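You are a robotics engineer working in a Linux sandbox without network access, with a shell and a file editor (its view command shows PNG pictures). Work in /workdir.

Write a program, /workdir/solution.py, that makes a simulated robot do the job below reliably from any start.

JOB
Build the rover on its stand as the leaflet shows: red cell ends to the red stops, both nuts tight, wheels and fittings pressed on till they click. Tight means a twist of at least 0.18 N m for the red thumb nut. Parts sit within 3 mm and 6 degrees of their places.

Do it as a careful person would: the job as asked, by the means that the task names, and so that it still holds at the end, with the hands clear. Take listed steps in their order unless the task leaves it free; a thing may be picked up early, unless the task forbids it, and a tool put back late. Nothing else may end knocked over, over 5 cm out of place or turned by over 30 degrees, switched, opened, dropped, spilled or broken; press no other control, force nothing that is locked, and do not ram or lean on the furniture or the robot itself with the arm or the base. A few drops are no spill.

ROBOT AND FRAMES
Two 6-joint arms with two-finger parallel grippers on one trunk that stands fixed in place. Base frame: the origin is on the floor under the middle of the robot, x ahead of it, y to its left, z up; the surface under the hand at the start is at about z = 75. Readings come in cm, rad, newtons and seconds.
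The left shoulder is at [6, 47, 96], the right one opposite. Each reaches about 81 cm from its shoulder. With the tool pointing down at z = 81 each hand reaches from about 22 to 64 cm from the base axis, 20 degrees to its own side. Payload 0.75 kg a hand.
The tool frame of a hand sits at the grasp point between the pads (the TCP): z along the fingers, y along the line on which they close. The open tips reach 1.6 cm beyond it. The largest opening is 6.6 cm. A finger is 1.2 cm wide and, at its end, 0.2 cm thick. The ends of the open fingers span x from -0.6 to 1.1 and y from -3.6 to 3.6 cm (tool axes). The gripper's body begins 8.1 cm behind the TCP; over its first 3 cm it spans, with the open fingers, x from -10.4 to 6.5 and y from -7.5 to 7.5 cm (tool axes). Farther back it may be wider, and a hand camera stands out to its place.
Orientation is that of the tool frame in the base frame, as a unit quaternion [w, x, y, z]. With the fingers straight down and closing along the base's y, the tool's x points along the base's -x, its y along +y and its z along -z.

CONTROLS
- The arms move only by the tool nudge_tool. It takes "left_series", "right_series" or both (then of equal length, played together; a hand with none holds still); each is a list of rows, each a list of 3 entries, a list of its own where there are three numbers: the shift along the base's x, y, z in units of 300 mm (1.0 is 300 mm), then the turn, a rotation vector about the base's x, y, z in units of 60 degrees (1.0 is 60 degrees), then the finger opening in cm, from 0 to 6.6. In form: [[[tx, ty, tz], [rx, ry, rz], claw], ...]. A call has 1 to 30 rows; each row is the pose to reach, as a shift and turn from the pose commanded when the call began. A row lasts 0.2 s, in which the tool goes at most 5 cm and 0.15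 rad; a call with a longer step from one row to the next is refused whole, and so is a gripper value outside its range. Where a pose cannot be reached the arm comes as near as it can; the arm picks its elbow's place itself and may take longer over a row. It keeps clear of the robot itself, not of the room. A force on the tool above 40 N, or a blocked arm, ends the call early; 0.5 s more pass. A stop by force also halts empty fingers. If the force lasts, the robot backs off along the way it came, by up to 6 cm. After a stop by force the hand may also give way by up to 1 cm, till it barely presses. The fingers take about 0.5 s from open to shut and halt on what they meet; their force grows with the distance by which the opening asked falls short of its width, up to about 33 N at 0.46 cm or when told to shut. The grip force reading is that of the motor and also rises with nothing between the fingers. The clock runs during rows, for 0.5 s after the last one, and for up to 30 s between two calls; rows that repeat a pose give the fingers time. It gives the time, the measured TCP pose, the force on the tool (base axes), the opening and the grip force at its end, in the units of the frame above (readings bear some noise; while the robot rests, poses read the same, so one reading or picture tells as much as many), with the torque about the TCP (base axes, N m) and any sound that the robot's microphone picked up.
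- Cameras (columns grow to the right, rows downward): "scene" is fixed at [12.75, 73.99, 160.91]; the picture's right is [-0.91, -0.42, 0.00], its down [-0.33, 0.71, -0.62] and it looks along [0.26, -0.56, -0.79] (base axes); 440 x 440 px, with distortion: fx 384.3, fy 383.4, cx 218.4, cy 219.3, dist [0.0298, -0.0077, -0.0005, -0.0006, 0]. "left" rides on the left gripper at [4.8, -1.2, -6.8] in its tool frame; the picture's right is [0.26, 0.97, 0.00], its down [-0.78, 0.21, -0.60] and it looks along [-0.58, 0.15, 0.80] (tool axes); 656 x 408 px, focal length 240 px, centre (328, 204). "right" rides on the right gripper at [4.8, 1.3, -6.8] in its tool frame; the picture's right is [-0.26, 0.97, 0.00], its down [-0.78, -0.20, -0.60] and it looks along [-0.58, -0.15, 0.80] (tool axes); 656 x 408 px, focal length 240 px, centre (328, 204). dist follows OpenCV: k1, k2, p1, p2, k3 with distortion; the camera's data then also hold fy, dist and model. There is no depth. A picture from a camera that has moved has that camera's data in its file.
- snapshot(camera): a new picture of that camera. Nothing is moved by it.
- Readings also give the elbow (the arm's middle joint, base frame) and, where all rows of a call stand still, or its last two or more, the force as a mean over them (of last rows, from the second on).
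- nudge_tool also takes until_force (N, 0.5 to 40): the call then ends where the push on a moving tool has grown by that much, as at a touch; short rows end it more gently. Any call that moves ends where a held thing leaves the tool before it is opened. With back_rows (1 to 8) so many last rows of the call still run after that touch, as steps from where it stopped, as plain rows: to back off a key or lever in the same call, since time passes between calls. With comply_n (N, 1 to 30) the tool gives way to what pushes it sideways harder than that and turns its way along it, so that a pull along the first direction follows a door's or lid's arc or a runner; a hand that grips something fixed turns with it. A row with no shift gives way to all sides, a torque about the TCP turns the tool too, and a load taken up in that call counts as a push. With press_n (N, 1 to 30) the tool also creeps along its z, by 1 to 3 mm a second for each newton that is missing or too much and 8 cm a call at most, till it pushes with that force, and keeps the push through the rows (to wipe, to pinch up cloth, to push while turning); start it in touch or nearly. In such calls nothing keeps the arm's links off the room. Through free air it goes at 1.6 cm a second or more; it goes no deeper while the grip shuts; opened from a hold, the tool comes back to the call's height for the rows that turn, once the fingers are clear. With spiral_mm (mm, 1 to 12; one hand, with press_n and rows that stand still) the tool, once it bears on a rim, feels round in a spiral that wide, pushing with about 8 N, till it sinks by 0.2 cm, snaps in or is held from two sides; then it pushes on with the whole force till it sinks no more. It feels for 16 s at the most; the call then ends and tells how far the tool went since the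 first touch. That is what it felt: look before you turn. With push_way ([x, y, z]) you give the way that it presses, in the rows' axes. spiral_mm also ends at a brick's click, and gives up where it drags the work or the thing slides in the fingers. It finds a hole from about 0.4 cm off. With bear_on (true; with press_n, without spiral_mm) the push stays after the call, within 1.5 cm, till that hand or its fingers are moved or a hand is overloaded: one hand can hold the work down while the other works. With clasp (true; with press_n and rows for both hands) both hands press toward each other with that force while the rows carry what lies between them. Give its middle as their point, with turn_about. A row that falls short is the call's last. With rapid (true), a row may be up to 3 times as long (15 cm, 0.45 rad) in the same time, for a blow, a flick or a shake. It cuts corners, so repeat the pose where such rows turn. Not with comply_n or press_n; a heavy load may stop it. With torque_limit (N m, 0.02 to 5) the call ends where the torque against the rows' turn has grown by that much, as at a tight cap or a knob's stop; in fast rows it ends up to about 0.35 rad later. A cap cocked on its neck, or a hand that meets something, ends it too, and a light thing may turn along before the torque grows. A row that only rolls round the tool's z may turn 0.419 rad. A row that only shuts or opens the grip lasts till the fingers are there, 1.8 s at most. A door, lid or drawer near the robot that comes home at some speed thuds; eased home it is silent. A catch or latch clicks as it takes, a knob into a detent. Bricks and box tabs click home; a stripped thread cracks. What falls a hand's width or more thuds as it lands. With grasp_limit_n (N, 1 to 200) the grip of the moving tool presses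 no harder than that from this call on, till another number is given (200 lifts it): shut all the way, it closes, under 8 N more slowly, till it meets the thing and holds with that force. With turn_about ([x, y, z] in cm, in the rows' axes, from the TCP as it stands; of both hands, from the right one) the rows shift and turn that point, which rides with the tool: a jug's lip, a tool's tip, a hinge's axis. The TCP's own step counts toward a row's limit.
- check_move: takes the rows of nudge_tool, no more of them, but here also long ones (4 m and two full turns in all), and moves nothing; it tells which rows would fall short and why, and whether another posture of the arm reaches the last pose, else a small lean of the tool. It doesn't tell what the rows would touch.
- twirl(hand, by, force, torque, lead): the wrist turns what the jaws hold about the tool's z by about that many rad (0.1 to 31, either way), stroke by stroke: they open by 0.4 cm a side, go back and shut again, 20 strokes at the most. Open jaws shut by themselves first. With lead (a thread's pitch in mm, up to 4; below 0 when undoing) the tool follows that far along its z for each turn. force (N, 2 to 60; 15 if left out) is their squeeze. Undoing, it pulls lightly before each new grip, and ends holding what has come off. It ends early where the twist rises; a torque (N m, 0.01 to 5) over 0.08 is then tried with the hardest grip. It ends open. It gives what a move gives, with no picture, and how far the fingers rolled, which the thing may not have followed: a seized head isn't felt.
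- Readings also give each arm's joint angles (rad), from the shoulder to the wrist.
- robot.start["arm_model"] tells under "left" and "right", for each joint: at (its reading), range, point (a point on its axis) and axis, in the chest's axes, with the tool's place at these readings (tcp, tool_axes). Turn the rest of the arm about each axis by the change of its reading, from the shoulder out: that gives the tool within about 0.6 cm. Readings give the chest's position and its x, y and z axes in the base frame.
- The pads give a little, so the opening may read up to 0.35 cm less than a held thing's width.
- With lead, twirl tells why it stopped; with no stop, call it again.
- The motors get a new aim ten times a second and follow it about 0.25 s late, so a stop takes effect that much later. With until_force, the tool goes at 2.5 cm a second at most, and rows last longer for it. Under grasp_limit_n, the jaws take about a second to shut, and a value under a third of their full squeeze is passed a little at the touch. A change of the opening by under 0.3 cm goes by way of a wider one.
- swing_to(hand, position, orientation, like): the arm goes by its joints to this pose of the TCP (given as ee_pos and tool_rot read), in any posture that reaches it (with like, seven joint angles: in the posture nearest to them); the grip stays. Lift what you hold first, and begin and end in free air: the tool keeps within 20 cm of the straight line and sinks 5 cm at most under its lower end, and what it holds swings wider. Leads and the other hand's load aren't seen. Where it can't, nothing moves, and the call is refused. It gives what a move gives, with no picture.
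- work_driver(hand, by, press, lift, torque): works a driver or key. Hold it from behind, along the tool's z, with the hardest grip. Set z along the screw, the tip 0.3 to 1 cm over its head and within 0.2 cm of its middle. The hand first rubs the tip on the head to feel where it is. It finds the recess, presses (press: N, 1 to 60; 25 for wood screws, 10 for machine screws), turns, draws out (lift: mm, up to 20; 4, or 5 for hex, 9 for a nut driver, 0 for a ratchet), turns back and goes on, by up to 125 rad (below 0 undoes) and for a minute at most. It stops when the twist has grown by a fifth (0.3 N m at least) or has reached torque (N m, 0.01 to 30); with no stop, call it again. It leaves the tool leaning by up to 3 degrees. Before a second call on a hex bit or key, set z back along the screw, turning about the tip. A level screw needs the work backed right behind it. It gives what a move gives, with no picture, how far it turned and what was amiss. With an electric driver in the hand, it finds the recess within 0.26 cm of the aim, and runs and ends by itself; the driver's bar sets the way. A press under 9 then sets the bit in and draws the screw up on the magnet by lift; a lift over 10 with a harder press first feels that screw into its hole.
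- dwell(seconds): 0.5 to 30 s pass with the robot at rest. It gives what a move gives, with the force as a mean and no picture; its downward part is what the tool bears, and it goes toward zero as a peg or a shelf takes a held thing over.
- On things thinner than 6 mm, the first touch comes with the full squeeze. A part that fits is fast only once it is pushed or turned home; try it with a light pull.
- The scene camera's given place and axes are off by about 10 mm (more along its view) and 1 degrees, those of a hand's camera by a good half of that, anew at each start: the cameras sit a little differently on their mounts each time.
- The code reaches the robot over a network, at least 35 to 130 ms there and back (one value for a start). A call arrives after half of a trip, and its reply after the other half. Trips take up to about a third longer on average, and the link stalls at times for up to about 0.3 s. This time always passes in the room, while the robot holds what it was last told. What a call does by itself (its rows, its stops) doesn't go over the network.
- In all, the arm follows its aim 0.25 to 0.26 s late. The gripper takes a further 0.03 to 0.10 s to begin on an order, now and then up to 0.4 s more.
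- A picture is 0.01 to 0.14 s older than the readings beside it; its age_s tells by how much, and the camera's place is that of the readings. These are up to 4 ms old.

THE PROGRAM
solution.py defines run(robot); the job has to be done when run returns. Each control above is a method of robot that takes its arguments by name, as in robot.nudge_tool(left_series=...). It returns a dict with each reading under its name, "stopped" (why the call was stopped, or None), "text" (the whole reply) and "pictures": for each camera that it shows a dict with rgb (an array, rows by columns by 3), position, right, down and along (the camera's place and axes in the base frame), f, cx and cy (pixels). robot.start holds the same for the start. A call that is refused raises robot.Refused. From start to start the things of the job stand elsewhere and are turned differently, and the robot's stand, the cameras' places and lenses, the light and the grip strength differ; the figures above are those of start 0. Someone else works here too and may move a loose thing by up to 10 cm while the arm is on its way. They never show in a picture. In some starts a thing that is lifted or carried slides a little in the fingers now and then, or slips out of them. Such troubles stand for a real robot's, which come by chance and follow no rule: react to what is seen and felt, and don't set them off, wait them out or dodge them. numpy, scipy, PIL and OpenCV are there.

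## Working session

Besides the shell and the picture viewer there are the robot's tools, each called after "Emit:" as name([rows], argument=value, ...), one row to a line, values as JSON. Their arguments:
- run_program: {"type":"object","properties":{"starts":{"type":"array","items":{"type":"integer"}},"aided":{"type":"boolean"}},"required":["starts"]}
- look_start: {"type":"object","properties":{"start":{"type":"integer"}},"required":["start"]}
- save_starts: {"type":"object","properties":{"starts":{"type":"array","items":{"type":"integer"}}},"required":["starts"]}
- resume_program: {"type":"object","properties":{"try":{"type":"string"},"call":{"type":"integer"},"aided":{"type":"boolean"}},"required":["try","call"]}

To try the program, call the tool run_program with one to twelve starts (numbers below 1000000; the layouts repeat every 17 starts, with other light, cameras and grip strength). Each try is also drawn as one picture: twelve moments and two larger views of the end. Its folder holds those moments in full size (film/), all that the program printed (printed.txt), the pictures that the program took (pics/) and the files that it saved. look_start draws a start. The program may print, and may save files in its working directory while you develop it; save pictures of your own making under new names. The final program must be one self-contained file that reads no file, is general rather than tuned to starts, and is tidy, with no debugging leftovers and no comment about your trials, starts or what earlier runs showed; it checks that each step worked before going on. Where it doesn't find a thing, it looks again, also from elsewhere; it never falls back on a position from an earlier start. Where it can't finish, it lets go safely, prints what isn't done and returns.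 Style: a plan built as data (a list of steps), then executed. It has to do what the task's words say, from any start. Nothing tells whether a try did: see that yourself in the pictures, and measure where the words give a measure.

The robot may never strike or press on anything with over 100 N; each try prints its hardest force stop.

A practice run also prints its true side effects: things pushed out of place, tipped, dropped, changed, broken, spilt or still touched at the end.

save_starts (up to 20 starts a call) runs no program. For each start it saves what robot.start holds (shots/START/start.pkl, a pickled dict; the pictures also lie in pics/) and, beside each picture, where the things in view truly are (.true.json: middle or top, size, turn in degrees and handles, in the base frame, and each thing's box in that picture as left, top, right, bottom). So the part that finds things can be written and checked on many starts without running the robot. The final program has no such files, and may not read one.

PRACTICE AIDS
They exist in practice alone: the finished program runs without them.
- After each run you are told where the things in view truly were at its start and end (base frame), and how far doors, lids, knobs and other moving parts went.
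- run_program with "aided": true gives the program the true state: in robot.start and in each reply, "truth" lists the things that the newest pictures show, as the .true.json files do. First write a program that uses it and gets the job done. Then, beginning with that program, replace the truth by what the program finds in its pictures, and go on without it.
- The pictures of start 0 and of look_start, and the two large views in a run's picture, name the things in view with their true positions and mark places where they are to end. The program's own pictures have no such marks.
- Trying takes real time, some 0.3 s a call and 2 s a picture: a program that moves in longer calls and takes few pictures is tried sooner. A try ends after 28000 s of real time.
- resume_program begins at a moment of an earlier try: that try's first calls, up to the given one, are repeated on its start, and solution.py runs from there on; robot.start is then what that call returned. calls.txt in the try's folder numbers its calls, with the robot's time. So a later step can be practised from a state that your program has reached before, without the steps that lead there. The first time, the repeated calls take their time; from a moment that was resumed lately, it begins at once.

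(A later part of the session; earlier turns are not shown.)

```bash
cd /workdir && cat src/f_arm.py src/g_planner.py
```

```text
# ---------------------------------------------------------------- moving an arm

class Trouble(Exception):
    """Something didn't go as planned; the step may be tried anew."""


class Arm(Eye):
    """Moves by joint readings. Friction leaves each joint behind its command, so the rows lead by that much."""

    PLAY = np.array([5.0, 12.7, 9.0, 3.1, 3.2, 4.8]) / 1000
    SAG = np.array([0, 19.0, 8.4, 0.5, 2.0, -1.3]) / 1000
    STIFFNESS = np.array([150, 150, 125, 30, 30, 15.0])

    def __init__(self, robot, estimator, side):
        self.robot = robot
        super().__init__(estimator, side, robot.start)
        self.lag, self.claw, self.held, self.grip, self.heard = np.zeros(6), WIDEST, None, None, ""

    @property
    def joints(self):
        return self.tool.joints

    @property
    def pose(self):
        return self.tool.pose

    def take(self, reply):
        super().take(reply)
        self.force = np.array(reply[self.side + "_contact_force"])
        self.torque = np.array(reply[self.side + "_torque"])

    def send(self, commands, **options):
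        """Leads the commanded joints through some postures; tells why the arm stopped early, if it did."""
        tools = [self.linkage.tool(self.joints - self.lag - self.SAG)]
        for command in commands:
            tools += list(between(tools[-1], self.linkage.tool(command - self.SAG), 4.9, 0.147))
        while len(tools) > 1:
            rows = []
            for tool in tools[1:31]:
                step = step_between(tools[0], tool)
                if norm(step[3:]) > 2.8:
                    break
                rows.append([(step[:3] / 30).tolist(), (step[3:] * 3 / PI).tolist(), float(self.claw)])
            reply = self.robot.nudge_tool(**{self.side + "_series": rows}, **options)
            self.take(reply)
            self.heard += reply["text"].lower()
            if reply["stopped"]:
                return reply["stopped"]
            tools = tools[len(rows):]
        return None

    def follow(self, path, push=None, **options):
        """Goes through postures, one a row. With push (N for each row, base axes) it is taken to end in touch."""
        lag, last, commands = self.lag.clip(-self.PLAY, self.PLAY), self.joints, []
        before = self.joints
        for k, posture in enumerate(path):
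            moving = np.abs(posture - last) > 0.0007
            lag, last = np.where(moving, -self.PLAY * np.sign(posture - last), lag), np.where(moving, posture, last)
            extra = 0 if push is None else self.linkage.jacobian(posture)[:3].T @ push[k] / 100 / self.STIFFNESS
            commands.append(posture - lag + extra)
        stopped = self.send(commands, **options)
        self.lag = self.joints - commands[-1]
        if stopped:
            self.lag = np.zeros(6)
        elif push is None:
            self.lag = np.where(np.abs(self.joints - before) > 0.002, lag, self.lag.clip(-self.PLAY, self.PLAY))
        return stopped

    def postures(self, tools):
        path = self.tool.joints_for(tools)
        if (path < LOWEST).any() or (path > HIGHEST).any() or (path[:, 2] + self.tool.offsets[2] < CRANK + 0.05).any() \
                or np.abs(np.diff(np.r_[[self.joints], path], axis=0)).max() > 1:
            raise Trouble("a pose is out of reach")
        return path

    def line(self, *targets, stride=1.5):
        """Goes straight to poses through free air."""
        tools = [self.pose]
        for target in targets:
            tools += list(between(tools[-1], target, stride, 0.1))
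        self.free(self.postures(tools[1:]))

    def free(self, path):
        stopped = self.follow(path)
        if stopped:
            raise Trouble(f"the {self.side} arm stopped: {stopped}")

    def miss(self, target, point=TIP):
        return carry(target, point) - carry(self.pose, point)

    def settle(self, target, tolerance, along=None, point=TIP):
        """Corrects the pose till a point of the hand is near its aim; along one direction it may be farther off."""
        for _ in range(5):
            miss = self.miss(target, point)
            if along is not None:
                miss -= 0.7 * along * (miss @ along)
            if norm(miss) < tolerance and norm(step_between(self.pose, target)[3:]) < 1.2 * DEG:
                return
            self.line(target)

    def jaws(self, opening, **options):
        self.claw = float(np.clip(opening, 0, WIDEST))
        before = self.joints
        self.send([self.joints - self.lag], **options)
        self.lag = self.lag + self.joints - before

    def relax(self):
        """Takes the command back to where the arm is, so that it no longer pushes."""
        command = self.joints
        self.send([command])
        self.lag = (self.joints - command).clip(-self.PLAY, self.PLAY)

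    def snapshot(self):
        return self.view(self.robot.snapshot(camera=self.side)["pictures"][self.side])


# ---------------------------------------------------------------- grips, and room for the hand

X, Y, Z = np.eye(3)
SPINS = np.array([rot_z(k * PI / 12) for k in range(24)])


@functools.cache
def hand_shape(gap):
    solids = fingers(gap) + knuckles(gap) + HAND_BODY
    return np.array([s.planes for s in solids]), np.concatenate([s.corners for s in solids])


def clearance(tool, gap, points):
    """How far some points are from the fingers and from the rest of the hand."""
    local = (points - tool[:3, 3]) @ tool[:3, :3]
    local = local[(np.abs(local[:, :2]) < (13, 10)).all(1) & (local[:, 2] < 3.5) & (local[:, 2] > -26)]
    planes = hand_shape(round(gap, 1))[0]
    distance = (local @ planes[..., :3].reshape(-1, 3).T + planes[..., 3].ravel()).reshape(-1, len(planes), 6).max(2)
    return distance[:, :2].min(initial=2), distance[:, 2:].min(initial=2.5)


def headroom(tools, gap):
    """How high the fingers and the rest of the hand are over the table."""
    heights = tools[..., 2, :3] @ hand_shape(round(gap, 1))[1].T + tools[..., 2, 3:] - TABLE
    return heights[..., :16].min(-1), heights[..., 16:].min(-1)


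def crowding(finger_room, body_room):
    cost = 2 * ramp(finger_room, 0.35, 0) ** 2 + 2 * ramp(body_room, 2.2, 0.6) ** 2
    return np.where((finger_room > 0) & (body_room > 0.6), cost, np.inf)


class Grip:
    """A way to hold a thing: the tool's pose in the thing's frame, the thing's width there and the opening before."""

    def __init__(self, tool, width, opening, cost):
        self.tool, self.width, self.opening, self.cost = tool, width, opening, cost


def grips(point, closing, approach, width, depth, leans=(0, 15, -15, 30, -30), room=0.6, cost=0.0):
    """Grips whose tips pass a point by some depth, leaning about the line on which they close."""
    out = []
    for lean, sign in itertools.product(leans, SIGNS):
        y, z = sign * np.array(closing, float), turn(np.array(closing) * lean * DEG) @ approach
        tool = pose(point + depth * z, np.array([np.cross(y, z), y, z]).T) @ pose(-TIP)
        out.append(Grip(tool, width, min(width + 2 * room, WIDEST), cost + (lean / 40) ** 2))
    return out


WIDE = (0, 15, -15, 30, -30, 42, -42)
GRIPS = {
    CHASSIS: [g for s in SIGNS for g in grips((6.2 * s, 0, 1.35), X, -Z, 3.3, 0, (0, 15, -15), 0.3)],
    MOTOR: grips((0, 0, 2.6), Y, X, 2.44, 0.5, WIDE, 0.45) + grips((0, 0, 2.6), Y, Z, 2.44, 0.5, (45, -45), cost=1)[:2]
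    + grips((0, 0, 3.6), Y, -Z, 2.5, 0.5, (45,), cost=1),
    CELL: grips((0, 0, 3.25), Y, X, 1.8, 0.4, WIDE, 0.5) + grips((0, 0, 3.6), Y, -Z, 1.8, 0.4, (45,), cost=1),
    BUMPER: grips((0.15, 0, 1.95), Y, -Z, 3.16, 0, WIDE + (52, -52)),
    DECK: [g for a in range(0, 180, 30) for g in grips((2.4, 0, 1.5), rot_z(a * DEG)[:3, 0], -Z, 2.56, 0.3)],
    NUT: grips((0, 0, 1.0), Y, -Z, 2.55, 0.3, (0, 12, -12, 24, -24, 40, -40)),
    SENSOR: grips((-0.54, 0, 2.15), Y, -Z, 4.5, 0.55, (0, 20, -20, 35, -35, 45, -45, 55, -55, 70, -70, 90, -90, 135, -135)),
    BOARD: [g for x in (0, -1.5, 1.5) for g in grips((x, 0, 1.19), Y, -Z, 4.8, 0.45, WIDE, cost=abs(x) / 2)],
    ANTENNA: grips((0, 0, 2.7), Y, -Z, 1.16, 0.4, WIDE + (55, -55, 70, -70), 0.8),
    LIDAR: grips((0, 0, 2.0), Y, -Z, 4.76, 0.45, WIDE + (50, -50)),
    WHEEL: grips((0, 0, 2.3), Y, X, 5.88, 0.6, WIDE + (55, -55, 90, -90)),
}


def hand_poses(arm, kind, where, obstacles, way=None):
    """For each grip on a thing at some pose, the least cost of holding it there, and the tool's pose for that."""
    spins, out = SPINS if kind.round else SPINS[:1], []
    for grip in GRIPS[kind]:
        tools = where @ spins @ grip.tool
        back = tools.copy()
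        back[:, :3, 3] -= 3.5 * (tools[:, :3, 2] if way is None else way)
        costs = strain(arm.tool.joints_for(tools)) + 0.3 * strain(arm.tool.joints_for(back)) + grip.cost / 2
        costs += 2.5 * (1 + tools[:, 2, 2]) + crowding(*headroom(tools, grip.opening))
        best = np.inf, None
        for k in np.argsort(costs):
            if costs[k] >= best[0]:
                break
            room = np.minimum(clearance(tools[k], grip.opening, obstacles), clearance(back[k], grip.opening, obstacles))
            if costs[k] + crowding(*room) < best[0]:
                best = costs[k] + crowding(*room), tools[k]
        out.append(best)
    return np.array([cost for cost, _ in out]), [tool for _, tool in out]


def joint_way(arm, postures):
    """Rows along straight lines of the joints, from the present posture through some others."""
    path = [arm.joints]
    for posture in postures:
        start = path[-1]
        tools = [arm.linkage.tool(start + (posture - start) * share) for share in np.linspace(0, 1, 7)]
        steps = np.array([step_between(a, b) for a, b in zip(tools, tools[1:])])
        count = int(6 * max(np.linalg.norm(steps[:, :3], axis=1).max() / 4.2, np.linalg.norm(steps[:, 3:], axis=1).max() / 0.13)) + 1
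        path += [start + (posture - start) * (k + 1) / count for k in range(count)]
    return np.array(path[1:-1] + [path[-1] + (path[-2] - path[-1]) * share for share in (0.4, 0.1, 0)])


def way_room(arm, path, obstacles, tree):
    """For each posture on a path, how far the hand and what it holds stay from everything else."""
    rooms = []
    for posture in path:
        tool = arm.tool.pose_at(posture)
        room = min(*clearance(tool, max(arm.gap, arm.claw), obstacles), *headroom(tool, WIDEST))
        if arm.held is not None:
            load = carry(tool @ arm.held.local, arm.held.kind.coarse)
            room = min(room, load[:, 2].min() - TABLE - 0.8, tree.query(load, distance_upper_bound=2.5)[0].min() - 0.4)
        rooms.append(room)
    return np.array(rooms)


def plan_way(arm, target, obstacles):
    """A path of postures to a tool pose that keeps clear of some points, over them if need be."""
    goal, tree, best = arm.tool.joints_for(target), cKDTree(obstacles), (-np.inf, None)
    needed = min(1.9, *way_room(arm, [arm.joints, goal], obstacles, tree) - 0.1)
    inward = unit((arm.linkage.shoulder - (target[:3, 3] + arm.pose[:3, 3]) / 2) * [1, 1, 0])
    for rise, pull in ((0, 0), (2, 0), (5, 0), (9, 0), (5, 6), (13, 6), (9, 13), (16, 13)):
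        level = max(target[2, 3], arm.pose[2, 3]) + rise
        vias = []
        for end in (arm.pose, target) if rise else ():
            for extra in (0, 2, 4, 7, 10):
                via = arm.tool.joints_for(pose((pull + extra) * inward + (level - end[2, 3]) * UP) @ end)
                if np.isfinite(strain(via)):
                    vias.append(via)
                    break
        path = joint_way(arm, vias + [goal])
        fine = np.concatenate([path, (path + np.r_[[arm.joints], path[:-1]]) / 2])
        room = way_room(arm, fine, obstacles, tree).min()
        if room >= needed:
            return path
        best = max(best, (room, path), key=lambda entry: entry[0])
    if best[0] < min(needed, 0.5):
        raise Trouble("no clear way for the hand")
    return best[1]
```

```bash
cd /workdir && cat src/h_skills.py src/i_plan.py
```

```text
# ---------------------------------------------------------------- looking, taking and setting down

PARKED = {"left": pose((30, 52, 104)) @ DOWN, "right": pose((30, -48, 104)) @ DOWN}

# Places (x, y), headings and leans from which each hand looks the table over.
SURVEY = {"left": ((41, 46, 0, -8), (33, 62, 0, -8), (31, 30, -10, -8), (45, 27, -15, 0), (33, 10, -20, -8)),
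          "right": ((44, -4, 25, -5), (42, -16, 10, -8), (31, -14, 10, -8), (53, -22, 10, 12))}


class Workshop:
    """Both arms and the world: finds things, takes them and carries them."""

    def __init__(self, robot):
        self.robot, self.world = robot, World()
        self.arms = {side: Arm(robot, self.world.filter, side) for side in ("left", "right")}
        self.spots = []

    def obstacles(self, near=None, without=None):
        """Points on all that isn't held; close together around some place."""
        out = [np.array([(63.5 + 0.25 * z, y, TABLE + z) for z in range(0, 30) for y in range(12, 60)], float)]
        for thing in self.world.things:
            if thing is not without and all(thing is not arm.held for arm in self.arms.values()):
                out.append(carry(thing.pose, thing.kind.coarse))
                if near is not None and norm(thing.middle - near) < thing.kind.size + 7:
                    fine = carry(thing.pose, thing.kind.fine)
                    out.append(fine[np.linalg.norm(fine - near, axis=1) < 7])
        return np.concatenate(out)

    def travel(self, arm, target, opening=None):
        """Takes a hand to a pose by a clear way, after getting the other one out of the way."""
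        for other in self.arms.values():
            if other is not arm and min(norm((other.pose - end)[:2, 3]) for end in (target, arm.pose)) < 36 \
                    and norm((other.pose - PARKED[other.side])[:3, 3]) > 5:
                other.free(plan_way(other, PARKED[other.side], self.obstacles()))
        path = plan_way(arm, target, self.obstacles())
        arm.claw = arm.claw if opening is None else opening
        arm.free(path)

    def look(self, arm, *first):
        """Takes a picture and measures some things in it; returns it with what came of each."""
        view = arm.snapshot()
        if arm.held is None and arm.gap > 6.4 and arm.calibrations < 5:
            arm.calibrations += arm.calibrate(view) > 0.62
        return view, *[self.world.observe(arm, view, thing) for thing in first]

    def view_from(self, arm, point, distance, slant=10, swing=0):
        """A reachable tool pose from which the camera has a point in its free middle field."""
        away = point - arm.linkage.shoulder
        for lean in range(slant, 70, 6):
            tool = rot_z(np.arctan2(away[1], away[0]) + swing * DEG) @ rot_y((16 - lean) * DEG) @ DOWN
            sight = tool[:3, :3] @ unit([-0.3, -0.13 * arm.linkage.sign, 1])
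            tool[:3, 3] = point - distance * sight - tool[:3, :3] @ arm.lens.local[:3, 3]
            if strain(arm.tool.joints_for(tool)) < 2:
                return tool
        return None

    def sweep(self, arm, tool, kinds, every_rest=False):
        """Looks from a pose: measures the known things and seeks some kinds."""
        self.travel(arm, self.within_reach(arm, tool), WIDEST)
        view = self.look(arm)[0]
        for kind in sorted(KIT, key=lambda kind: (kind.count > 1 and arm.side == "right" and not self.linked(), KIT.index(kind))):
            unseen = [thing for thing in self.world.of(kind) if not self.world.observe(arm, view, thing)]
            if kind.count > 1 and arm.side == "right" and not self.linked():
                continue
            if kind in kinds or any(exposure(view, kind, thing.pose)[2] > 0.5 for thing in unseen):
                self.world.discover(arm, view, kind, range(len(kind.rests) if every_rest else 1))

    def linked(self):
        """Whether it is known how the two arms stand to each other."""
        left, right = self.arms.values()
        return np.trace(right.tool.doubt(left.tool, np.array([45, 0, TABLE]))[1][:2, :2]) < 1.0

    def lacking(self, credit=0.0):
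        return [kind for kind in KIT if sum(thing.credit > credit for thing in self.world.of(kind)) < kind.count]

    def survey(self):
        """Finds the whole kit."""
        left, right = self.arms.values()
        for arm, views in SURVEY.items():
            arm = self.arms[arm]
            for stand in self.world.of(STAND)[:1] * (arm is right):
                for distance in (30, 36, 42):
                    tool = self.view_from(arm, stand.middle, distance, 30)
                    if tool is not None and not self.linked():
                        self.sweep(arm, tool, [])
            for x, y, yaw, lean in views:
                self.sweep(arm, pose((x, y, 98)) @ rot_z(yaw * DEG) @ rot_y(-lean * DEG) @ DOWN, self.lacking(1.6))
        for kind in self.lacking():
            self.seek(kind)
        for kind in KIT:
            for thing in sorted(self.world.of(kind), key=lambda thing: -thing.credit)[kind.count:]:
                self.world.things.remove(thing)

    def look_at(self, point, distance, slant=10, swing=0):
        """The nearest free arm that can look at a point, and the tool's pose for that."""
        for arm in sorted(self.arms.values(), key=lambda arm: norm(arm.linkage.shoulder - point)):
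            tool = self.view_from(arm, point, distance, slant, swing)
            if tool is not None and arm.held is None and min(*clearance(tool, WIDEST, self.obstacles()), *headroom(tool, WIDEST)) > 1.9:
                return arm, tool
        return None

    def seek(self, kind):
        """Looks for missing things: closely where a picture hinted at one, then all over the table."""
        hints = sorted((hint for hint in self.world.hints if hint[1] is kind), key=lambda hint: -hint[0])
        places = []
        for _, _, where in hints:
            middle = carry(where, kind.middle)
            if not self.world.overlapping(kind, where) and all(norm(middle - place) > 5 for place in places):
                places.append(middle)
        views = [(place, 19 + kind.size, 25, 0) for place in places[:4]]
        views += [(np.array([x, y, TABLE]), 28, 20, swing) for swing in (0, 40) for x in (58, 36)
                  for y in ((-30, -12, 6, 24, 42, 60, 76) if x > 40 else (76, 60, 42, 24, 6, -12, -30))]
        for view in views:
            found = self.look_at(*view) if kind in self.lacking() else None
            if found:
                self.sweep(*found, [kind], True)

    def relocate(self, arm, view, thing):
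        """Seeks a thing near where it was, lying in any way; tells if it was found."""
        kind, was = thing.kind, thing.middle
        for other in self.world.things:
            if other is not thing and other.seen_in is not view and norm(other.middle - was) < 22:
                self.world.observe(arm, view, other)
        found = self.world.candidates(arm, view, kind, range(len(kind.rests)),
                                      lambda cells: np.linalg.norm((cells - was)[:, :2], axis=1) < 16, thing)
        for candidate in found:
            if candidate.quality > 0.76 and not any(other.seen_in is view for other in self.world.overlapping(kind, candidate.found.pose)):
                self.world.adopt(arm, view, thing, candidate, True)
                return True
        return False

    def recover(self, thing):
        """Finds a thing that isn't where it was, looking from several places."""
        was = thing.middle * [1, 1, 0] + TABLE * UP
        for distance, slant, swing in ((27, 10, 0), (24, 25, 50), (24, 25, -50), (34, 15, 0), (18, 10, 0)):
            found = self.look_at(was, distance, slant, swing)
            if found:
                self.travel(*found, WIDEST)
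                if self.relocate(found[0], self.look(found[0])[0], thing):
                    return
        raise Trouble(f"the {thing.kind.name} isn't to be found")

    def costs(self, kind, where, without, way=None):
        """Costs and tool poses, for each arm and grip, of holding a thing at some pose."""
        middle = carry(where, kind.middle)
        obstacles = self.obstacles(middle, without)
        obstacles = obstacles[np.linalg.norm(obstacles - middle, axis=1) < 30]
        found = [hand_poses(arm, kind, where, obstacles, way) for arm in self.arms.values()]
        return np.concatenate([costs for costs, _ in found]), [tool for _, tools in found for tool in tools]

    def resting_places(self, thing):
        """Poses in which a thing could be set down: where it is, or where others lay."""
        kind, obstacles, out = thing.kind, self.obstacles(without=thing), []
        level = [rest for rest in kind.rests if rest[2, :3] @ thing.pose[2, :3] > 0.9 or rest is kind.rests[0]]
        for spot in self.spots:
            for rest, k in itertools.product(level, range(1 if kind.round and abs(level[0][2, 2]) > 0.9 else 12)):
                where = pose(spot) @ rot_z(k * PI / 6) @ pose(-carry(rest, kind.middle) * [1, 1, 0]) @ rest
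                near = obstacles[np.linalg.norm(obstacles - spot, axis=1) < kind.size + 4]
                if not len(near) or kind.hull.distance(carry(inv(where), near)).min() > 1.0:
                    out.append(where)
        return out

    def route(self, thing, goal_costs):
        """The first leg of the cheapest way to a goal: arm, grip, tool pose, and where to set the thing down, if at all."""
        kind = thing.kind
        costs, tools = self.costs(kind, thing.pose, thing)
        total, relay = costs + goal_costs, None
        if total.min() > 6:
            places = self.resting_places(thing)
            tables = [self.costs(kind, where, thing) for where in places]
            if places:
                table = np.array([entry[0] for entry in tables])
                onward = (table + goal_costs).min(1)
                onward = np.minimum(onward, (table + (table + onward[:, None]).min(0) + 4).min(1))
                sums = costs + table + onward[:, None] + 2
                if sums.min() < total.min():
                    place = sums.min(1).argmin()
                    total, relay = sums[place], places[place]
        if np.isinf(total.min()):
            raise Trouble(f"no grip takes the {kind.name} to its place")
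        k, count = total.argmin(), len(GRIPS[kind])
        return list(self.arms.values())[k // count], GRIPS[kind][k % count], tools[k], relay

    def take(self, thing, arm, grip, tool):
        """Grips and lifts a thing; tells False if a closer look shows that it lies otherwise than planned for."""
        kind, planned = thing.kind, thing.pose
        for back, opening in ((7, WIDEST), (kind.size / 3 + 1.8, max(grip.opening, min(WIDEST, grip.width + 2.5)))):
            aim = self.grip_pose(thing, grip, tool) @ shift(z=-back)
            if back == 7:
                self.travel(arm, self.within_reach(arm, aim), opening)
            else:
                arm.claw = opening
                arm.line(self.within_reach(arm, aim))
            view, seen = self.look(arm, thing)
            if back == 7 and seen:
                self.world.check_ends(arm, view, thing)
            if not seen and not self.relocate(arm, view, thing):
                self.recover(thing)
                return False
            axes = [2] if kind.round else [0, 1, 2]
            if norm(carry(planned, kind.middle) - thing.middle) > 2.5 or (planned[:3, axes] * thing.pose[:3, axes]).sum(0).min() < 0.985:
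                return False
        aim = self.grip_pose(thing, grip, tool)
        arm.claw = grip.opening
        near = aim @ shift(z=-min(back, 2.0))
        arm.line(near)
        arm.settle(near, 0.12, aim[:3, 2])
        arm.line(aim, stride=0.7)
        arm.settle(aim, 0.14)
        self.note_spot(thing)
        arm.jaws(0)
        if abs(arm.gap - grip.width + 0.12) > 0.45:
            arm.jaws(grip.opening)
            arm.line(aim @ shift(z=-4))
            thing.loosen(spread(0.5, 8))
            raise Trouble(f"the fingers missed the {kind.name}")
        thing.attach(arm.tool, spread(0.15, 3))
        arm.held, arm.grip, thing.fitted = thing, grip, False
        arm.line(self.within_reach(arm, shift(z=3.5) @ arm.pose))
        return True

    @staticmethod
    def grip_pose(thing, grip, like):
        """The tool's pose for a grip, turned about a round thing's axis so as to be like another pose."""
        if not thing.kind.round:
            return thing.pose @ grip.tool
        return nearest_spin(thing.pose, like @ inv(grip.tool)) @ grip.tool

    @staticmethod
    def within_reach(arm, tool):
        """A pose, drawn toward the shoulder as far as the arm needs."""
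        inward = unit((arm.linkage.shoulder - tool[:3, 3]) * [1, 1, 0])
        for _ in range(12):
            if arm.tool.joints_for(tool)[2] + arm.tool.offsets[2] > CRANK + 0.22:
                break
            tool = pose(0.4 * inward) @ tool
        return tool

    def note_spot(self, thing):
        """Remembers flat places that become free."""
        if thing.kind in (CHASSIS, MOTOR, CELL) and not thing.taken:
            for x in (-5, 0, 5) if thing.kind is CHASSIS else (0,):
                spot = carry(thing.pose, thing.kind.middle + x * X)
                self.spots.append(np.r_[spot[:2], TABLE + 0.4])
        thing.taken = True

    def check_hold(self, arm, *others):
        """Measures the held thing anew, as it may have slid, and other things with it."""
        thing = arm.held
        if arm.gap < arm.grip.width * 0.5 - 0.2:
            raise Trouble(f"the {thing.kind.name} slipped out")
        view = self.look(arm)[0]
        seen = [self.world.observe(arm, view, other) for other in others]
        if not self.world.observe(arm, view, thing, spread(0.05, 1)) and not self.world.observe(arm, view, thing, spread(0.3, 7)):
            raise Trouble(f"the {thing.kind.name} isn't seen in the fingers")
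        return view, *seen

    def in_sight(self, arm, tool, thing):
        """What share of a thing the camera would show from a tool pose, past the hand and its load."""
        lens = Lens(tool @ arm.lens.local, middle=(328, 204), shape=(408, 656))
        lens.blockers = placed(fingers(arm.gap) + knuckles(arm.gap), tool)
        load = [] if arm.held is None else placed(arm.held.kind.solids, tool @ arm.held.local)
        return exposure(lens, thing.kind, thing.pose, load)[2] * np.isfinite(strain(arm.tool.joints_for(tool)))

    def peek(self, arm, over, base):
        """Measures a thing that the load would hide from a pose by looking past the load; tells if that was needed."""
        if self.in_sight(arm, over, base) > 0.2:
            return False
        obstacles = self.obstacles()
        tree, options = cKDTree(obstacles), []
        for aside, k in itertools.product((7, 11, 15, 19), range(8)):
            tool = pose(aside * rot_z(k * PI / 4)[:3, 0] + 3 * UP) @ over
            if way_room(arm, [arm.tool.joints_for(tool)], obstacles, tree)[0] > 1.5:
                options.append((min(self.in_sight(arm, tool, base), 0.8) - 0.015 * aside, tool))
        if options:
            self.travel(arm, max(options, key=lambda option: option[0])[1])
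        if not options or not self.check_hold(arm, base)[1]:
            raise Trouble(f"the {base.kind.name} isn't seen")
        return True

    def let_go(self, arm, parent=None):
        """Opens the fingers and draws the hand back."""
        thing = arm.held
        arm.jaws(arm.grip.opening)
        thing.attach(parent, spread(0.1, 2))
        arm.held = None
        arm.line(self.within_reach(arm, arm.pose @ shift(z=-4.5)))

    def set_down(self, arm, where):
        thing = arm.held
        tool = hand_poses(arm, thing.kind, where, self.obstacles(carry(where, thing.kind.middle)))[1][GRIPS[thing.kind].index(arm.grip)]
        self.travel(arm, self.within_reach(arm, shift(z=3) @ tool))
        self.check_hold(arm)
        aim = self.hand_for(arm, where, tool)
        arm.line(shift(z=1.2) @ aim)
        arm.line(shift(z=-0.25) @ self.hand_for(arm, where, tool), stride=0.4)
        self.let_go(arm)

    @staticmethod
    def hand_for(arm, where, like):
        """The tool's pose that gives the held thing some pose."""
        thing = arm.held
        return (nearest_spin(where, like @ thing.local) if thing.kind.round else where) @ inv(thing.local)


# ---------------------------------------------------------------- building

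class Seat:
    """A step of the leaflet: a kind of part, what it sits on and how, and the way and depth of its going in."""

    def __init__(self, name, kind, base, where, depth, force, way=-Z):
        self.name, self.kind, self.base, self.where = name, kind, base, where
        self.depth, self.force, self.way = depth, force, way


def across(x, y, z, side):
    """A pose whose z axis points to one side of the rover."""
    return shift(x, y, z) @ rot_x(-side * PI / 2)


CORNERS = {"front left": (1, 1), "front right": (1, -1), "rear left": (-1, 1), "rear right": (-1, -1)}
PLAN = [
    Seat("chassis", CHASSIS, STAND, np.eye(4), 0.9, 5),
    *[Seat(f"{name} motor", MOTOR, CHASSIS, across(6.2 * a, 0.275 * b, 1.65, b), 1.7, 15) for name, (a, b) in CORNERS.items()],
    Seat("front cell", CELL, CHASSIS, across(2, -3.25, 1.3, 1), 1.5, 15),
    Seat("rear cell", CELL, CHASSIS, across(-2, 3.25, 1.3, -1), 1.5, 15),
    Seat("bumper", BUMPER, CHASSIS, shift(10.5, 0, 0.4), 1.2, 15),
    Seat("deck", DECK, CHASSIS, shift(z=2.95), 1.0, 5),
    Seat("left nut", NUT, DECK, shift(0, 4.7, 0.3), 0.7, 5),
    Seat("right nut", NUT, DECK, shift(0, -4.7, 0.3), 0.7, 5),
    Seat("sensor", SENSOR, DECK, shift(8.1, 0, 0.48), 0.72, 15),
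    Seat("board", BOARD, DECK, shift(-5.42, 0, 0.38), 0.7, 15),
    Seat("antenna", ANTENNA, DECK, shift(-8.27, 4.5, 0.45), 1.0, 15),
    Seat("scanner", LIDAR, DECK, shift(2.4, 0, 1.89), 0.95, 15),
    *[Seat(f"{name} wheel", WHEEL, CHASSIS, across(6.2 * a, 5.85 * b, 1.65, b), 1.25, 15, -b * Y)
      for name, (a, b) in CORNERS.items()],
]


class Builder(Workshop):
    """Fits the parts."""

    def goal(self, seat):
        base = self.world.of(seat.base)[0].pose
        return base @ seat.where, base[:3, :3] @ seat.way

    def goal_costs(self, seat, thing):
        where, way = self.goal(seat)
        return self.costs(seat.kind, where, thing, way)

    def choose(self, seat):
        loose = [thing for thing in self.world.of(seat.kind) if not thing.fitted]
        if not loose:
            raise Trouble(f"no {seat.kind.name} was found")
        return min(loose, key=lambda thing: norm(thing.middle - self.arms["left"].linkage.shoulder))

    def fetch(self, seat, thing):
        """Gets a thing into a hand that can fit it, setting it down and taking it anew where need be."""
        for _ in range(8):
            arm, grip, tool, relay = self.route(thing, self.goal_costs(seat, thing)[0])
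            if self.take(thing, arm, grip, tool):
                if relay is None:
                    return arm
                self.set_down(arm, relay)
        raise Trouble(f"the {seat.kind.name} couldn't be taken")

    def line_up(self, arm, seat):
        """Brings the held thing just short of its seat; returns the tool's pose at which it would be home."""
        thing, base = arm.held, self.world.of(seat.base)[0]
        where, way = self.goal(seat)
        tool = hand_poses(arm, seat.kind, where, self.obstacles(carry(where, seat.kind.middle)), way)[1][GRIPS[seat.kind].index(arm.grip)]
        if tool is None:
            raise Trouble("the hand has no room at the seat")
        hidden = self.peek(arm, pose(-(seat.depth + 1.2) * way) @ tool, base)
        where, way = self.goal(seat)
        self.travel(arm, self.within_reach(arm, pose(-(seat.depth + 2.8) * way) @ self.hand_for(arm, where, tool)))
        for gap in (1.2, 0.4, None):
            if not self.check_hold(arm, base)[1] and not hidden:
                raise Trouble(f"the {seat.base.name} isn't seen")
            where, way = self.goal(seat)
            home = self.hand_for(arm, where, tool)
            near = pose(-(seat.depth + (gap or 0.4)) * way) @ home
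            if gap:
                arm.line(near, stride=0.8)
            if gap != 1.2:
                arm.settle(near, 0.06, way, carry(thing.local, thing.kind.middle))
        return home, way

    def press_in(self, arm, home, way, force):
        """Pushes the held thing to its seat and bears on it."""
        tools = between(arm.pose, home, 0.3, 0.05)
        path = arm.postures(tools)
        pushes = [0 * way] * len(path) + [force * share * way for share in (0.25, 0.5, 0.75, 1, 1)]
        arm.follow(np.r_[path, [path[-1]] * 5], pushes)

    def mount(self, seat):
        thing = self.choose(seat)
        arm = self.fetch(seat, thing)
        home, way = self.line_up(arm, seat)
        self.press_in(arm, home, way, seat.force)
        arm.relax()
        base = self.world.of(seat.base)[0]
        self.let_go(arm, base)
        self.look(arm, base, thing)
        thing.fitted = True
```

```bash
cd /workdir && cat dev/hooks.py dev/t1.py dev/build.py dev/show.py dev/sim.py dev/stub.py
```

```text
# ================= development hooks =================
import pickle, sys, os, time, traceback, base64, zlib
np.set_printoptions(precision=2, suppress=True, linewidth=200)
DEV = dict(calls=0, log=open('log.txt', 'w'), pics=[], t0=time.time(), time=0)
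def say(*a):
    print('[%d %.0fs]' % (DEV['calls'], DEV['time']), *a, file=DEV['log'], flush=True)
class Spy:
    def __init__(s, r): s.r = r; s.start = r.start; s.Refused = r.Refused
    def __getattr__(s, k):
        def call(**kw):
            out = getattr(s.r, k)(**kw); DEV['calls'] += 1; DEV['time'] = out.get('time_s', DEV['time']); DEV['reply'] = out
            extra = [l for l in out['text'].splitlines() if any(w in l.lower() for w in ('sound', 'click', 'thud', 'short', 'stop', 'crack', 'heard', 'turned', 'rolled'))]
            if out.get('stopped') or extra: say('   !', k, out.get('stopped'), extra)
            with open('replies.pkl', 'ab') as f: pickle.dump((DEV['calls'], k, kw, {a: b for a, b in out.items() if a != 'pictures'}), f)
            return out
        return call
def wrap_method(cls, name, after):
    old = getattr(cls, name)
    def new(self, *a, **k):
        out = old(self, *a, **k); after(self, out, *a, **k); return out
    setattr(cls, name, new)
_obs = World.observe
def observe(self, eye, view, thing, *a, **k):
    before = inv(eye.pose) @ thing.pose; out = _obs(self, eye, view, thing, *a, **k)
    if out is not None or DEV.get('all'):
        d = step_between(before, inv(eye.pose) @ thing.pose); f, q, share = self.last
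        DEV['pics'].append((DEV['calls'], thing.kind.name, out, inv(view.camera) @ f.pose, eye.side))
        if not DEV.get('quiet'): say('  see', thing.kind.name, out, 'q%.2f sh%.2f n%d' % (q, share, f.count), 'd', d[:3], (d[3:] / DEG).round(1))
    return out
World.observe = observe
def _snap(self, view):
    with open('views.pkl', 'ab') as f: pickle.dump((DEV['calls'], self.side, cv2.imencode('.png', view.rgb.clip(0, 255).astype(np.uint8))[1], view.camera, self.pose, self.gap), f)
wrap_method(Arm, 'snapshot', _snap)
wrap_method(Arm, 'jaws', lambda s, o, *a, **k: say('  jaws', s.side, a, 'gap', s.gap))
def _settle(s, o, target, tol, along=None, point=TIP): say('  settled', s.miss(target, point), (step_between(s.pose, target)[3:] / DEG).round(1), 'F', s.force)
wrap_method(Arm, 'settle', _settle)
wrap_method(Workshop, 'route', lambda s, o, t, g: say('route', t.kind.name, t.middle, o[0].side, 'grip', GRIPS[t.kind].index(o[1]), 'lean %.0f' % np.degrees(np.arccos(-o[2][2, 2])), 'relay', None if o[3] is None else o[3][:3, 3]))
wrap_method(Workshop, 'relocate', lambda s, o, a, v, t: say('relocate', t.kind.name, o, t.middle))
class Pickler(pickle.Pickler):
    def persistent_id(s, o):
        if isinstance(o, Kind): return ('kind', o.name)
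        if isinstance(o, Grip): return ('grip', [(k.name, G.index(o)) for k, G in GRIPS.items() if o in G][0])
        if isinstance(o, (Spy, View)): return ('robot' if isinstance(o, Spy) else 'none', 0)
        if isinstance(o, type) and globals().get(o.__name__) is o and o.__module__ == Kind.__module__: return ('class', o.__name__)
class Unpickler(pickle.Unpickler):
    def persistent_load(s, p):
        kinds = {k.name: k for k in globals().values() if isinstance(k, Kind)}
        return {'kind': lambda: kinds[p[1]], 'grip': lambda: GRIPS[kinds[p[1][0]]][p[1][1]], 'robot': lambda: DEV.get('robot'), 'none': lambda: None, 'class': lambda: globals()[p[1]]}[p[0]]()
def save_state(b, tag=''):
    b.world.last = None
    with open('state_%d.pkl' % DEV['calls'], 'wb') as f: Pickler(f).dump(b)
    say('STATE', tag)
def begin(robot):
    DEV['robot'] = Spy(robot)
    if RESUME is None: return Builder(DEV['robot'])
    import io
    DEV['calls'] = RESUME[0]
    b = Unpickler(io.BytesIO(zlib.decompress(base64.b64decode(RESUME[1])))).load()
    b.world.__dict__.setdefault('hints', [])
    return b
def finish():
    pickle.dump(DEV['pics'], open('fits.pkl', 'wb')); say('END real %.0fs' % (time.time() - DEV['t0']))
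def things(b):
    say('things', '; '.join('%s %.1f %s' % (t.kind.name, t.credit, t.middle.round(1)) for t in b.world.things))
def rel(b, seat, thing):
    where, way = b.goal(seat); now = nearest_spin(thing.pose, where) if thing.kind.round else thing.pose
    base = b.world.of(seat.base)[0].pose; d = step_between(inv(base) @ where, inv(base) @ now)
    return 'off seat %s %s' % (base[:3, :3].T @ (thing.middle - carry(where, thing.kind.middle)), (d[3:] / DEG).round(1))
def run(robot):
    b = begin(robot)
    try:
        if RESUME is None:
            DEV['quiet'] = True; b.survey(); DEV['quiet'] = False; things(b)
        done = sum(t.fitted for t in b.world.things)
        for seat in PLAN[done:LAST]:
            save_state(b, seat.name); thing = b.choose(seat)
            b.mount(seat); say(seat.name, rel(b, seat, thing))
        save_state(b, 'end')
    except Exception:
        say(traceback.format_exc()[-900:])
    finish()
wrap_method(Builder, 'press_in', lambda s, o, arm, home, way, force: say('  pressed', arm.miss(home), (step_between(arm.pose, home)[3:] / DEG).round(1), 'F', arm.force, 'gap', arm.gap))
LAST = 9
# usage: build.py [tail.py [run_folder call]]
import sys,glob,base64,zlib
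s=''.join(open(f).read() for f in sorted(glob.glob('/workdir/src/*.py')))
if len(sys.argv)>1:
    res='None' if len(sys.argv)<3 else repr((int(sys.argv[3]),base64.b64encode(zlib.compress(open(f'/workdir/runs/{sys.argv[2]}/state_{sys.argv[3]}.pkl','rb').read())).decode()))
    s+='\nRESUME = '+res+'\n'+open('/workdir/dev/hooks.py').read()+open(sys.argv[1]).read()
compile(s,'solution.py','exec'); open('/workdir/solution.py','w').write(s)
# show.py run call [call...] : the pictures of those calls with the fits made in them
exec(open('/workdir/dev/tools.py').read())
def stream(p):
    with open(p,'rb') as f:
        while True:
            try: yield pickle.load(f)
            except EOFError: return
def getview(run,c,V={}):
    if run not in V: V[run]={v[0]:v for v in stream(f'/workdir/runs/{run}/views.pkl')}
    c=min(V[run],key=lambda k:abs(k-c)); _,side,png,cam,tool,gap=V[run][c]
    v=View(dict(rgb=cv2.imdecode(png,1),f=240.2,cx=328,cy=204),cam); v.blockers=placed(fingers(gap)+knuckles(gap),tool); v.tool=tool; v.call=c; v.gap=gap
    return v
KINDS={k.name:k for k in list(globals().values()) if isinstance(k,Kind)}
if __name__=='__main__':
    run=sys.argv[1]; F=pickle.load(open(f'/workdir/runs/{run}/fits.pkl','rb')); ims=[]
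    for a in sys.argv[2:]:
        raw=a[-1]=='r'; a=a.strip('r'); c,_,only=a.partition(':'); v=getview(run,int(c))
        last={f[1]+str(np.round(f[3][:3,3]/2)):f for f in F if f[0]==v.call}
        S=[s for f in last.values() if only in f[1] for s in placed(KINDS[f[1]].solids,v.camera@f[3])]
        O=[s for f in last.values() if only not in f[1] for s in placed(KINDS[f[1]].solids,v.camera@f[3])]
        ims.append(draw(v,S or [box((0,1),(0,1),(0,1),'red')],O,scale=520 if only else 0.8,crop=None if only else [0,0,656,408],text=str(v.call),raw=raw))
    montage(ims,2 if len(ims)<5 else 3)
# stand-in with drawn pictures and simple holding; usage: sim.py start [event=call ...]
import sys,os,pickle,numpy as np,time
N=int(sys.argv[1]); os.makedirs(f'/tmp/sim{N}',exist_ok=True); os.chdir(f'/tmp/sim{N}')
G={'__name__':'sol'}; exec(compile(open('/workdir/solution.py').read(),'solution.py','exec'),G); globals().update({k:v for k,v in G.items() if k[:2]!='__'})
COL=dict(orange=(205,90,35),red=(200,35,30),blue=(35,95,190),teal=(25,125,112),green=(25,105,50),yellow=(205,160,30),wood=(190,140,80),black=(15,15,17),slate=(50,50,58),white=(215,212,200),metal=(190,190,195),steel=(100,105,115),faint=(120,115,90),open=(0,0,0),paper=(215,205,185))
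class Robot:
    class Refused(Exception): pass
    def __init__(s,n):
        s.start=pickle.load(open(f'/workdir/shots/{n}/start.pkl','rb')); s.r={k:v for k,v in s.start.items()}; s.r['text']=''; s.r['stopped']=None; s.pics=0; s.n=0
        s.T={k:Linkage(k).tool(np.delete(s.r[k+'_joint angles'],2)) for k in ('left','right')}; s.rng=np.random.default_rng(n)
        s.off={k:s.rng.normal(size=6)*1.3*DEG for k in s.T}; s.held={k:None for k in s.T}; s.mount={}
        for k in s.T:
            p=s.start['pictures'][k]; s.mount[k]=moved(inv(s.T[k])@pose(p['position'],Rotation.from_matrix(np.array([p['right'],p['down'],p['along']]).T).as_matrix()),s.rng.normal(size=6)*[.2,.2,.3,.005,.005,.005])
        kinds={k.name:k for k in G.values() if isinstance(k,Kind)}; s.things=[]
        for k in kinds.values():
            for name,where,credit in sorted([t for t in pickle.load(open(f'/workdir/dev/sv/sv{n}.pkl','rb'))[0] if t[0]==k.name],key=lambda t:-t[2])[:k.count]: s.things.append([k,s.lay(k,where)])
        s.events={int(a.split('=')[1]):a.split('=')[0] for a in sys.argv[2:]}; s.due=None
    def lay(s,k,where,floor=None):
        rest=max(k.rests,key=lambda r:r[2,:3]@where[2,:3]); m=carry(where,k.middle)
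        out=pose(m,turn_onto(where[:3,:3]@rest[2,:3],UP)@where[:3,:3]); out[2,3]=TABLE+(k.raised if floor is None else floor)+carry(rest,k.middle)[2]
        return out@pose(-k.middle)
    def true(s,side): L=Linkage(side); return L.tool(L.joints(s.T[side])+s.off[side])
    def nudge_tool(s,**kw):
        s.n+=1; s.r['stopped']=None; s.due=s.events.get(s.n,s.due)
        for side in s.T:
            rows=kw.get(side+'_series')
            if not rows: continue
            assert len(rows)<=30; last=s.T[side]
            for p,w,c in rows:
                T=moved(s.T[side],np.r_[np.array(p)*30,np.array(w)*PI/3]); d=step_between(last,T); assert norm(d[:3])<=5 and (norm(d[3:])<=.15 or norm(d[:3])<1e-6 and norm(d[3:])<.419),d; last=T
            q=Linkage(side).joints(T)
            if norm(Linkage(side).tool(q)[:3,3]-T[:3,3])>.05: print('  out of reach',s.n)
            far=norm((T-s.T[side])[:3,3])>8
            s.T[side]=T; s.r[side+'_joint angles']=list(np.insert(q,2,0)); s.r[side+'_ee_pos']=list(T[:3,3]); tool=s.true(side); h=s.held[side]
            if h: h[0][1]=tool@h[1]
            if h and s.due=='drop' and far:
                k=h[0][0]; h[0][1]=s.lay(k,pose((36,30+s.rng.uniform(-3,3),75))@rot_z(s.rng.uniform(0,6))@k.rests[s.rng.integers(len(k.rests))],0); s.held[side]=h=None; s.due=None; s.r['stopped']='the thing left the fingers'; print('  dropped',k.name)
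            if h and s.due=='slide' and far: h[1]=pose(TIP)@rot_y(.15)@shift(z=.2)@pose(-TIP)@h[1]; h[0][1]=tool@h[1]; s.due=None; print('  slid',h[0][0].name)
            if not h and s.due=='move' and far:
                t=min(s.things,key=lambda t:norm(carry(t[1],t[0].middle)-T[:3,3])); t[1]=s.lay(t[0],pose((36,28,0))@rot_z(1)@pose(-t[1][:3,3]*[1,1,0])@t[1]); s.due=None; print('  moved',t[0].name)
            if h and c>h[2]+.1: s.held[side]=h=None
            if not h and c<s.r[side+'_finger_gap']-.1:
                for t in s.things:
                    P=carry(inv(tool)@t[1],t[0].points); P=P[(np.abs(P[:,0]-.28)<.6)&(P[:,2]<1.6)&(P[:,2]>.3)&(np.abs(P[:,1])<s.r[side+'_finger_gap']/2+.05)]
                    if len(P)>1 and np.ptp(P[:,1])>c and (not h or len(P)>h[3]): h=[t,inv(tool)@t[1],np.ptp(P[:,1]),len(P)]
                s.held[side]=h
            s.r[side+'_finger_gap']=h[2]-.05 if h else c
            s.r['time_s']+=len(rows)*.2+.6
        return dict(s.r)
    def snapshot(s,camera):
        s.pics+=1; tool=s.true(camera); L=Lens(tool@s.mount[camera],240.2,(328,204),(408,656)); eye=L.camera[:3,3]; gap=s.r[camera+'_finger_gap']
        rays=L.rays(np.stack(np.meshgrid(np.arange(656),np.arange(408)),-1)); depth=np.full((408,656),1e9); im=np.zeros((408,656,3),np.float32)+(135,138,128)
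        for so in [x for k,w in s.things for x in placed(k.solids,w)]+placed(fingers(gap)+knuckles(gap),tool):
            z=(so.corners-eye)@L.camera[:3,2]
            if z.max()<.5: continue
            px=L.project(so.corners); lo=np.clip(px.min(0),0,(656,408)).astype(int); hi=np.clip(px.max(0)+2,0,(656,408)).astype(int); sl=np.s_[lo[1]:hi[1],lo[0]:hi[0]]
            if (hi<=lo).any(): continue
            d,i,nrm=cast([so],eye,rays[sl].reshape(-1,3)); d=d.reshape(depth[sl].shape); m=d<depth[sl]; depth[sl][m]=d[m]
            im[sl][m]=np.outer(.72+.28*nrm[m.ravel()]@unit([-.4,.5,1]),COL[so.material])
        im=cv2.GaussianBlur(im,(0,0),.8)+s.rng.normal(size=im.shape)*1.5
        return dict(s.r,pictures={camera:dict(rgb=im.clip(0,255).astype(np.uint8),f=240.2,cx=328,cy=204)})
    def __getattr__(s,k): return lambda **kw: dict(s.r)
Arm.PLAY=np.zeros(6); Arm.SAG=np.zeros(6); Arm.STIFFNESS=np.ones(6)*1e9
R=Robot(N); t=time.time(); G['run'](R); print(N,'sim %.0fs pics %d cpu %.0fs'%(R.r['time_s'],R.pics,time.time()-t))
# kinematic stand-in with perfect sight, for catching slips in the code and the planning
import runpy,sys,os,pickle,numpy as np,time
os.makedirs('/tmp/stub',exist_ok=True); os.chdir('/tmp/stub')
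G={'__name__':'sol'}; exec(compile(open('/workdir/solution.py').read(),'solution.py','exec'),G); globals().update({k:v for k,v in G.items() if k[:2]!='__'})
class Robot:
    class Refused(Exception): pass
    def __init__(s,n):
        s.start=pickle.load(open(f'/workdir/shots/{n}/start.pkl','rb')); s.r={k:v for k,v in s.start.items()}; s.r['text']=''; s.r['stopped']=None; s.n=0; s.rows=0; s.pics=0
        s.T={k:Linkage(k).tool(np.delete(s.r[k+'_joint angles'],2)) for k in ('left','right')}
    def nudge_tool(s,**kw):
        for side in s.T:
            rows=kw.get(side+'_series')
            if not rows: continue
            assert len(rows)<=30; last=s.T[side]
            for p,w,c in rows:
                T=moved(s.T[side],np.r_[np.array(p)*30,np.array(w)*PI/3]); d=step_between(last,T); assert norm(d[:3])<=5 and (norm(d[3:])<=.15 or norm(d[:3])<1e-6 and norm(d[3:])<.419),d; last=T
            s.T[side]=T; q=Linkage(side).joints(T); s.r[side+'_joint angles']=list(np.insert(q,2,0)); s.r[side+'_ee_pos']=list(T[:3,3])
            s.r[side+'_finger_gap']=c if c>0 else s.width
            s.r['time_s']+=len(rows)*.2+.6
        return dict(s.r)
    def snapshot(s,camera): s.pics+=1; return dict(s.r)
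    def __getattr__(s,k): return lambda **kw: dict(s.r)
Arm.PLAY=np.zeros(6); Arm.SAG=np.zeros(6); Arm.STIFFNESS=np.ones(6)*1e9
class V: pass
_e=exposure; G['exposure']=lambda v,*a:(0,0,0) if isinstance(v,V) else _e(v,*a); Workshop.linked=lambda s:True
def snap(s): s.robot.snapshot(camera=s.side); return V()
Arm.snapshot=snap; Eye.calibrate=lambda s,v:1; World.observe=lambda *a,**k:True; World.check_ends=lambda *a:None; World.discover=lambda *a:None
_take=Workshop.take
def take(s,thing,arm,grip,tool): R.width=grip.width-.1; return _take(s,thing,arm,grip,tool)
Workshop.take=take
_survey=Workshop.survey
def survey(s):
    s.seek=lambda k:None; _survey(s); del s.seek
    for name,where,credit in LAYOUT:
        k=[k for k in KIT if k.name==name][0]; t=Thing(s.world.filter,k); t.local=where; t.credit=credit; s.world.things.append(t)
    for k in KIT:
        for t in sorted(s.world.of(k),key=lambda t:-t.credit)[k.count:]: s.world.things.remove(t)
Workshop.survey=survey
for n in map(int,sys.argv[1:]):
    LAYOUT=pickle.load(open(f'/workdir/dev/sv/sv{n}.pkl','rb'))[0]; R=Robot(n); t=time.time(); G['run'](R); print(n,'sim %.0fs pics %d cpu %.0fs'%(R.r['time_s'],R.pics,time.time()-t))
```

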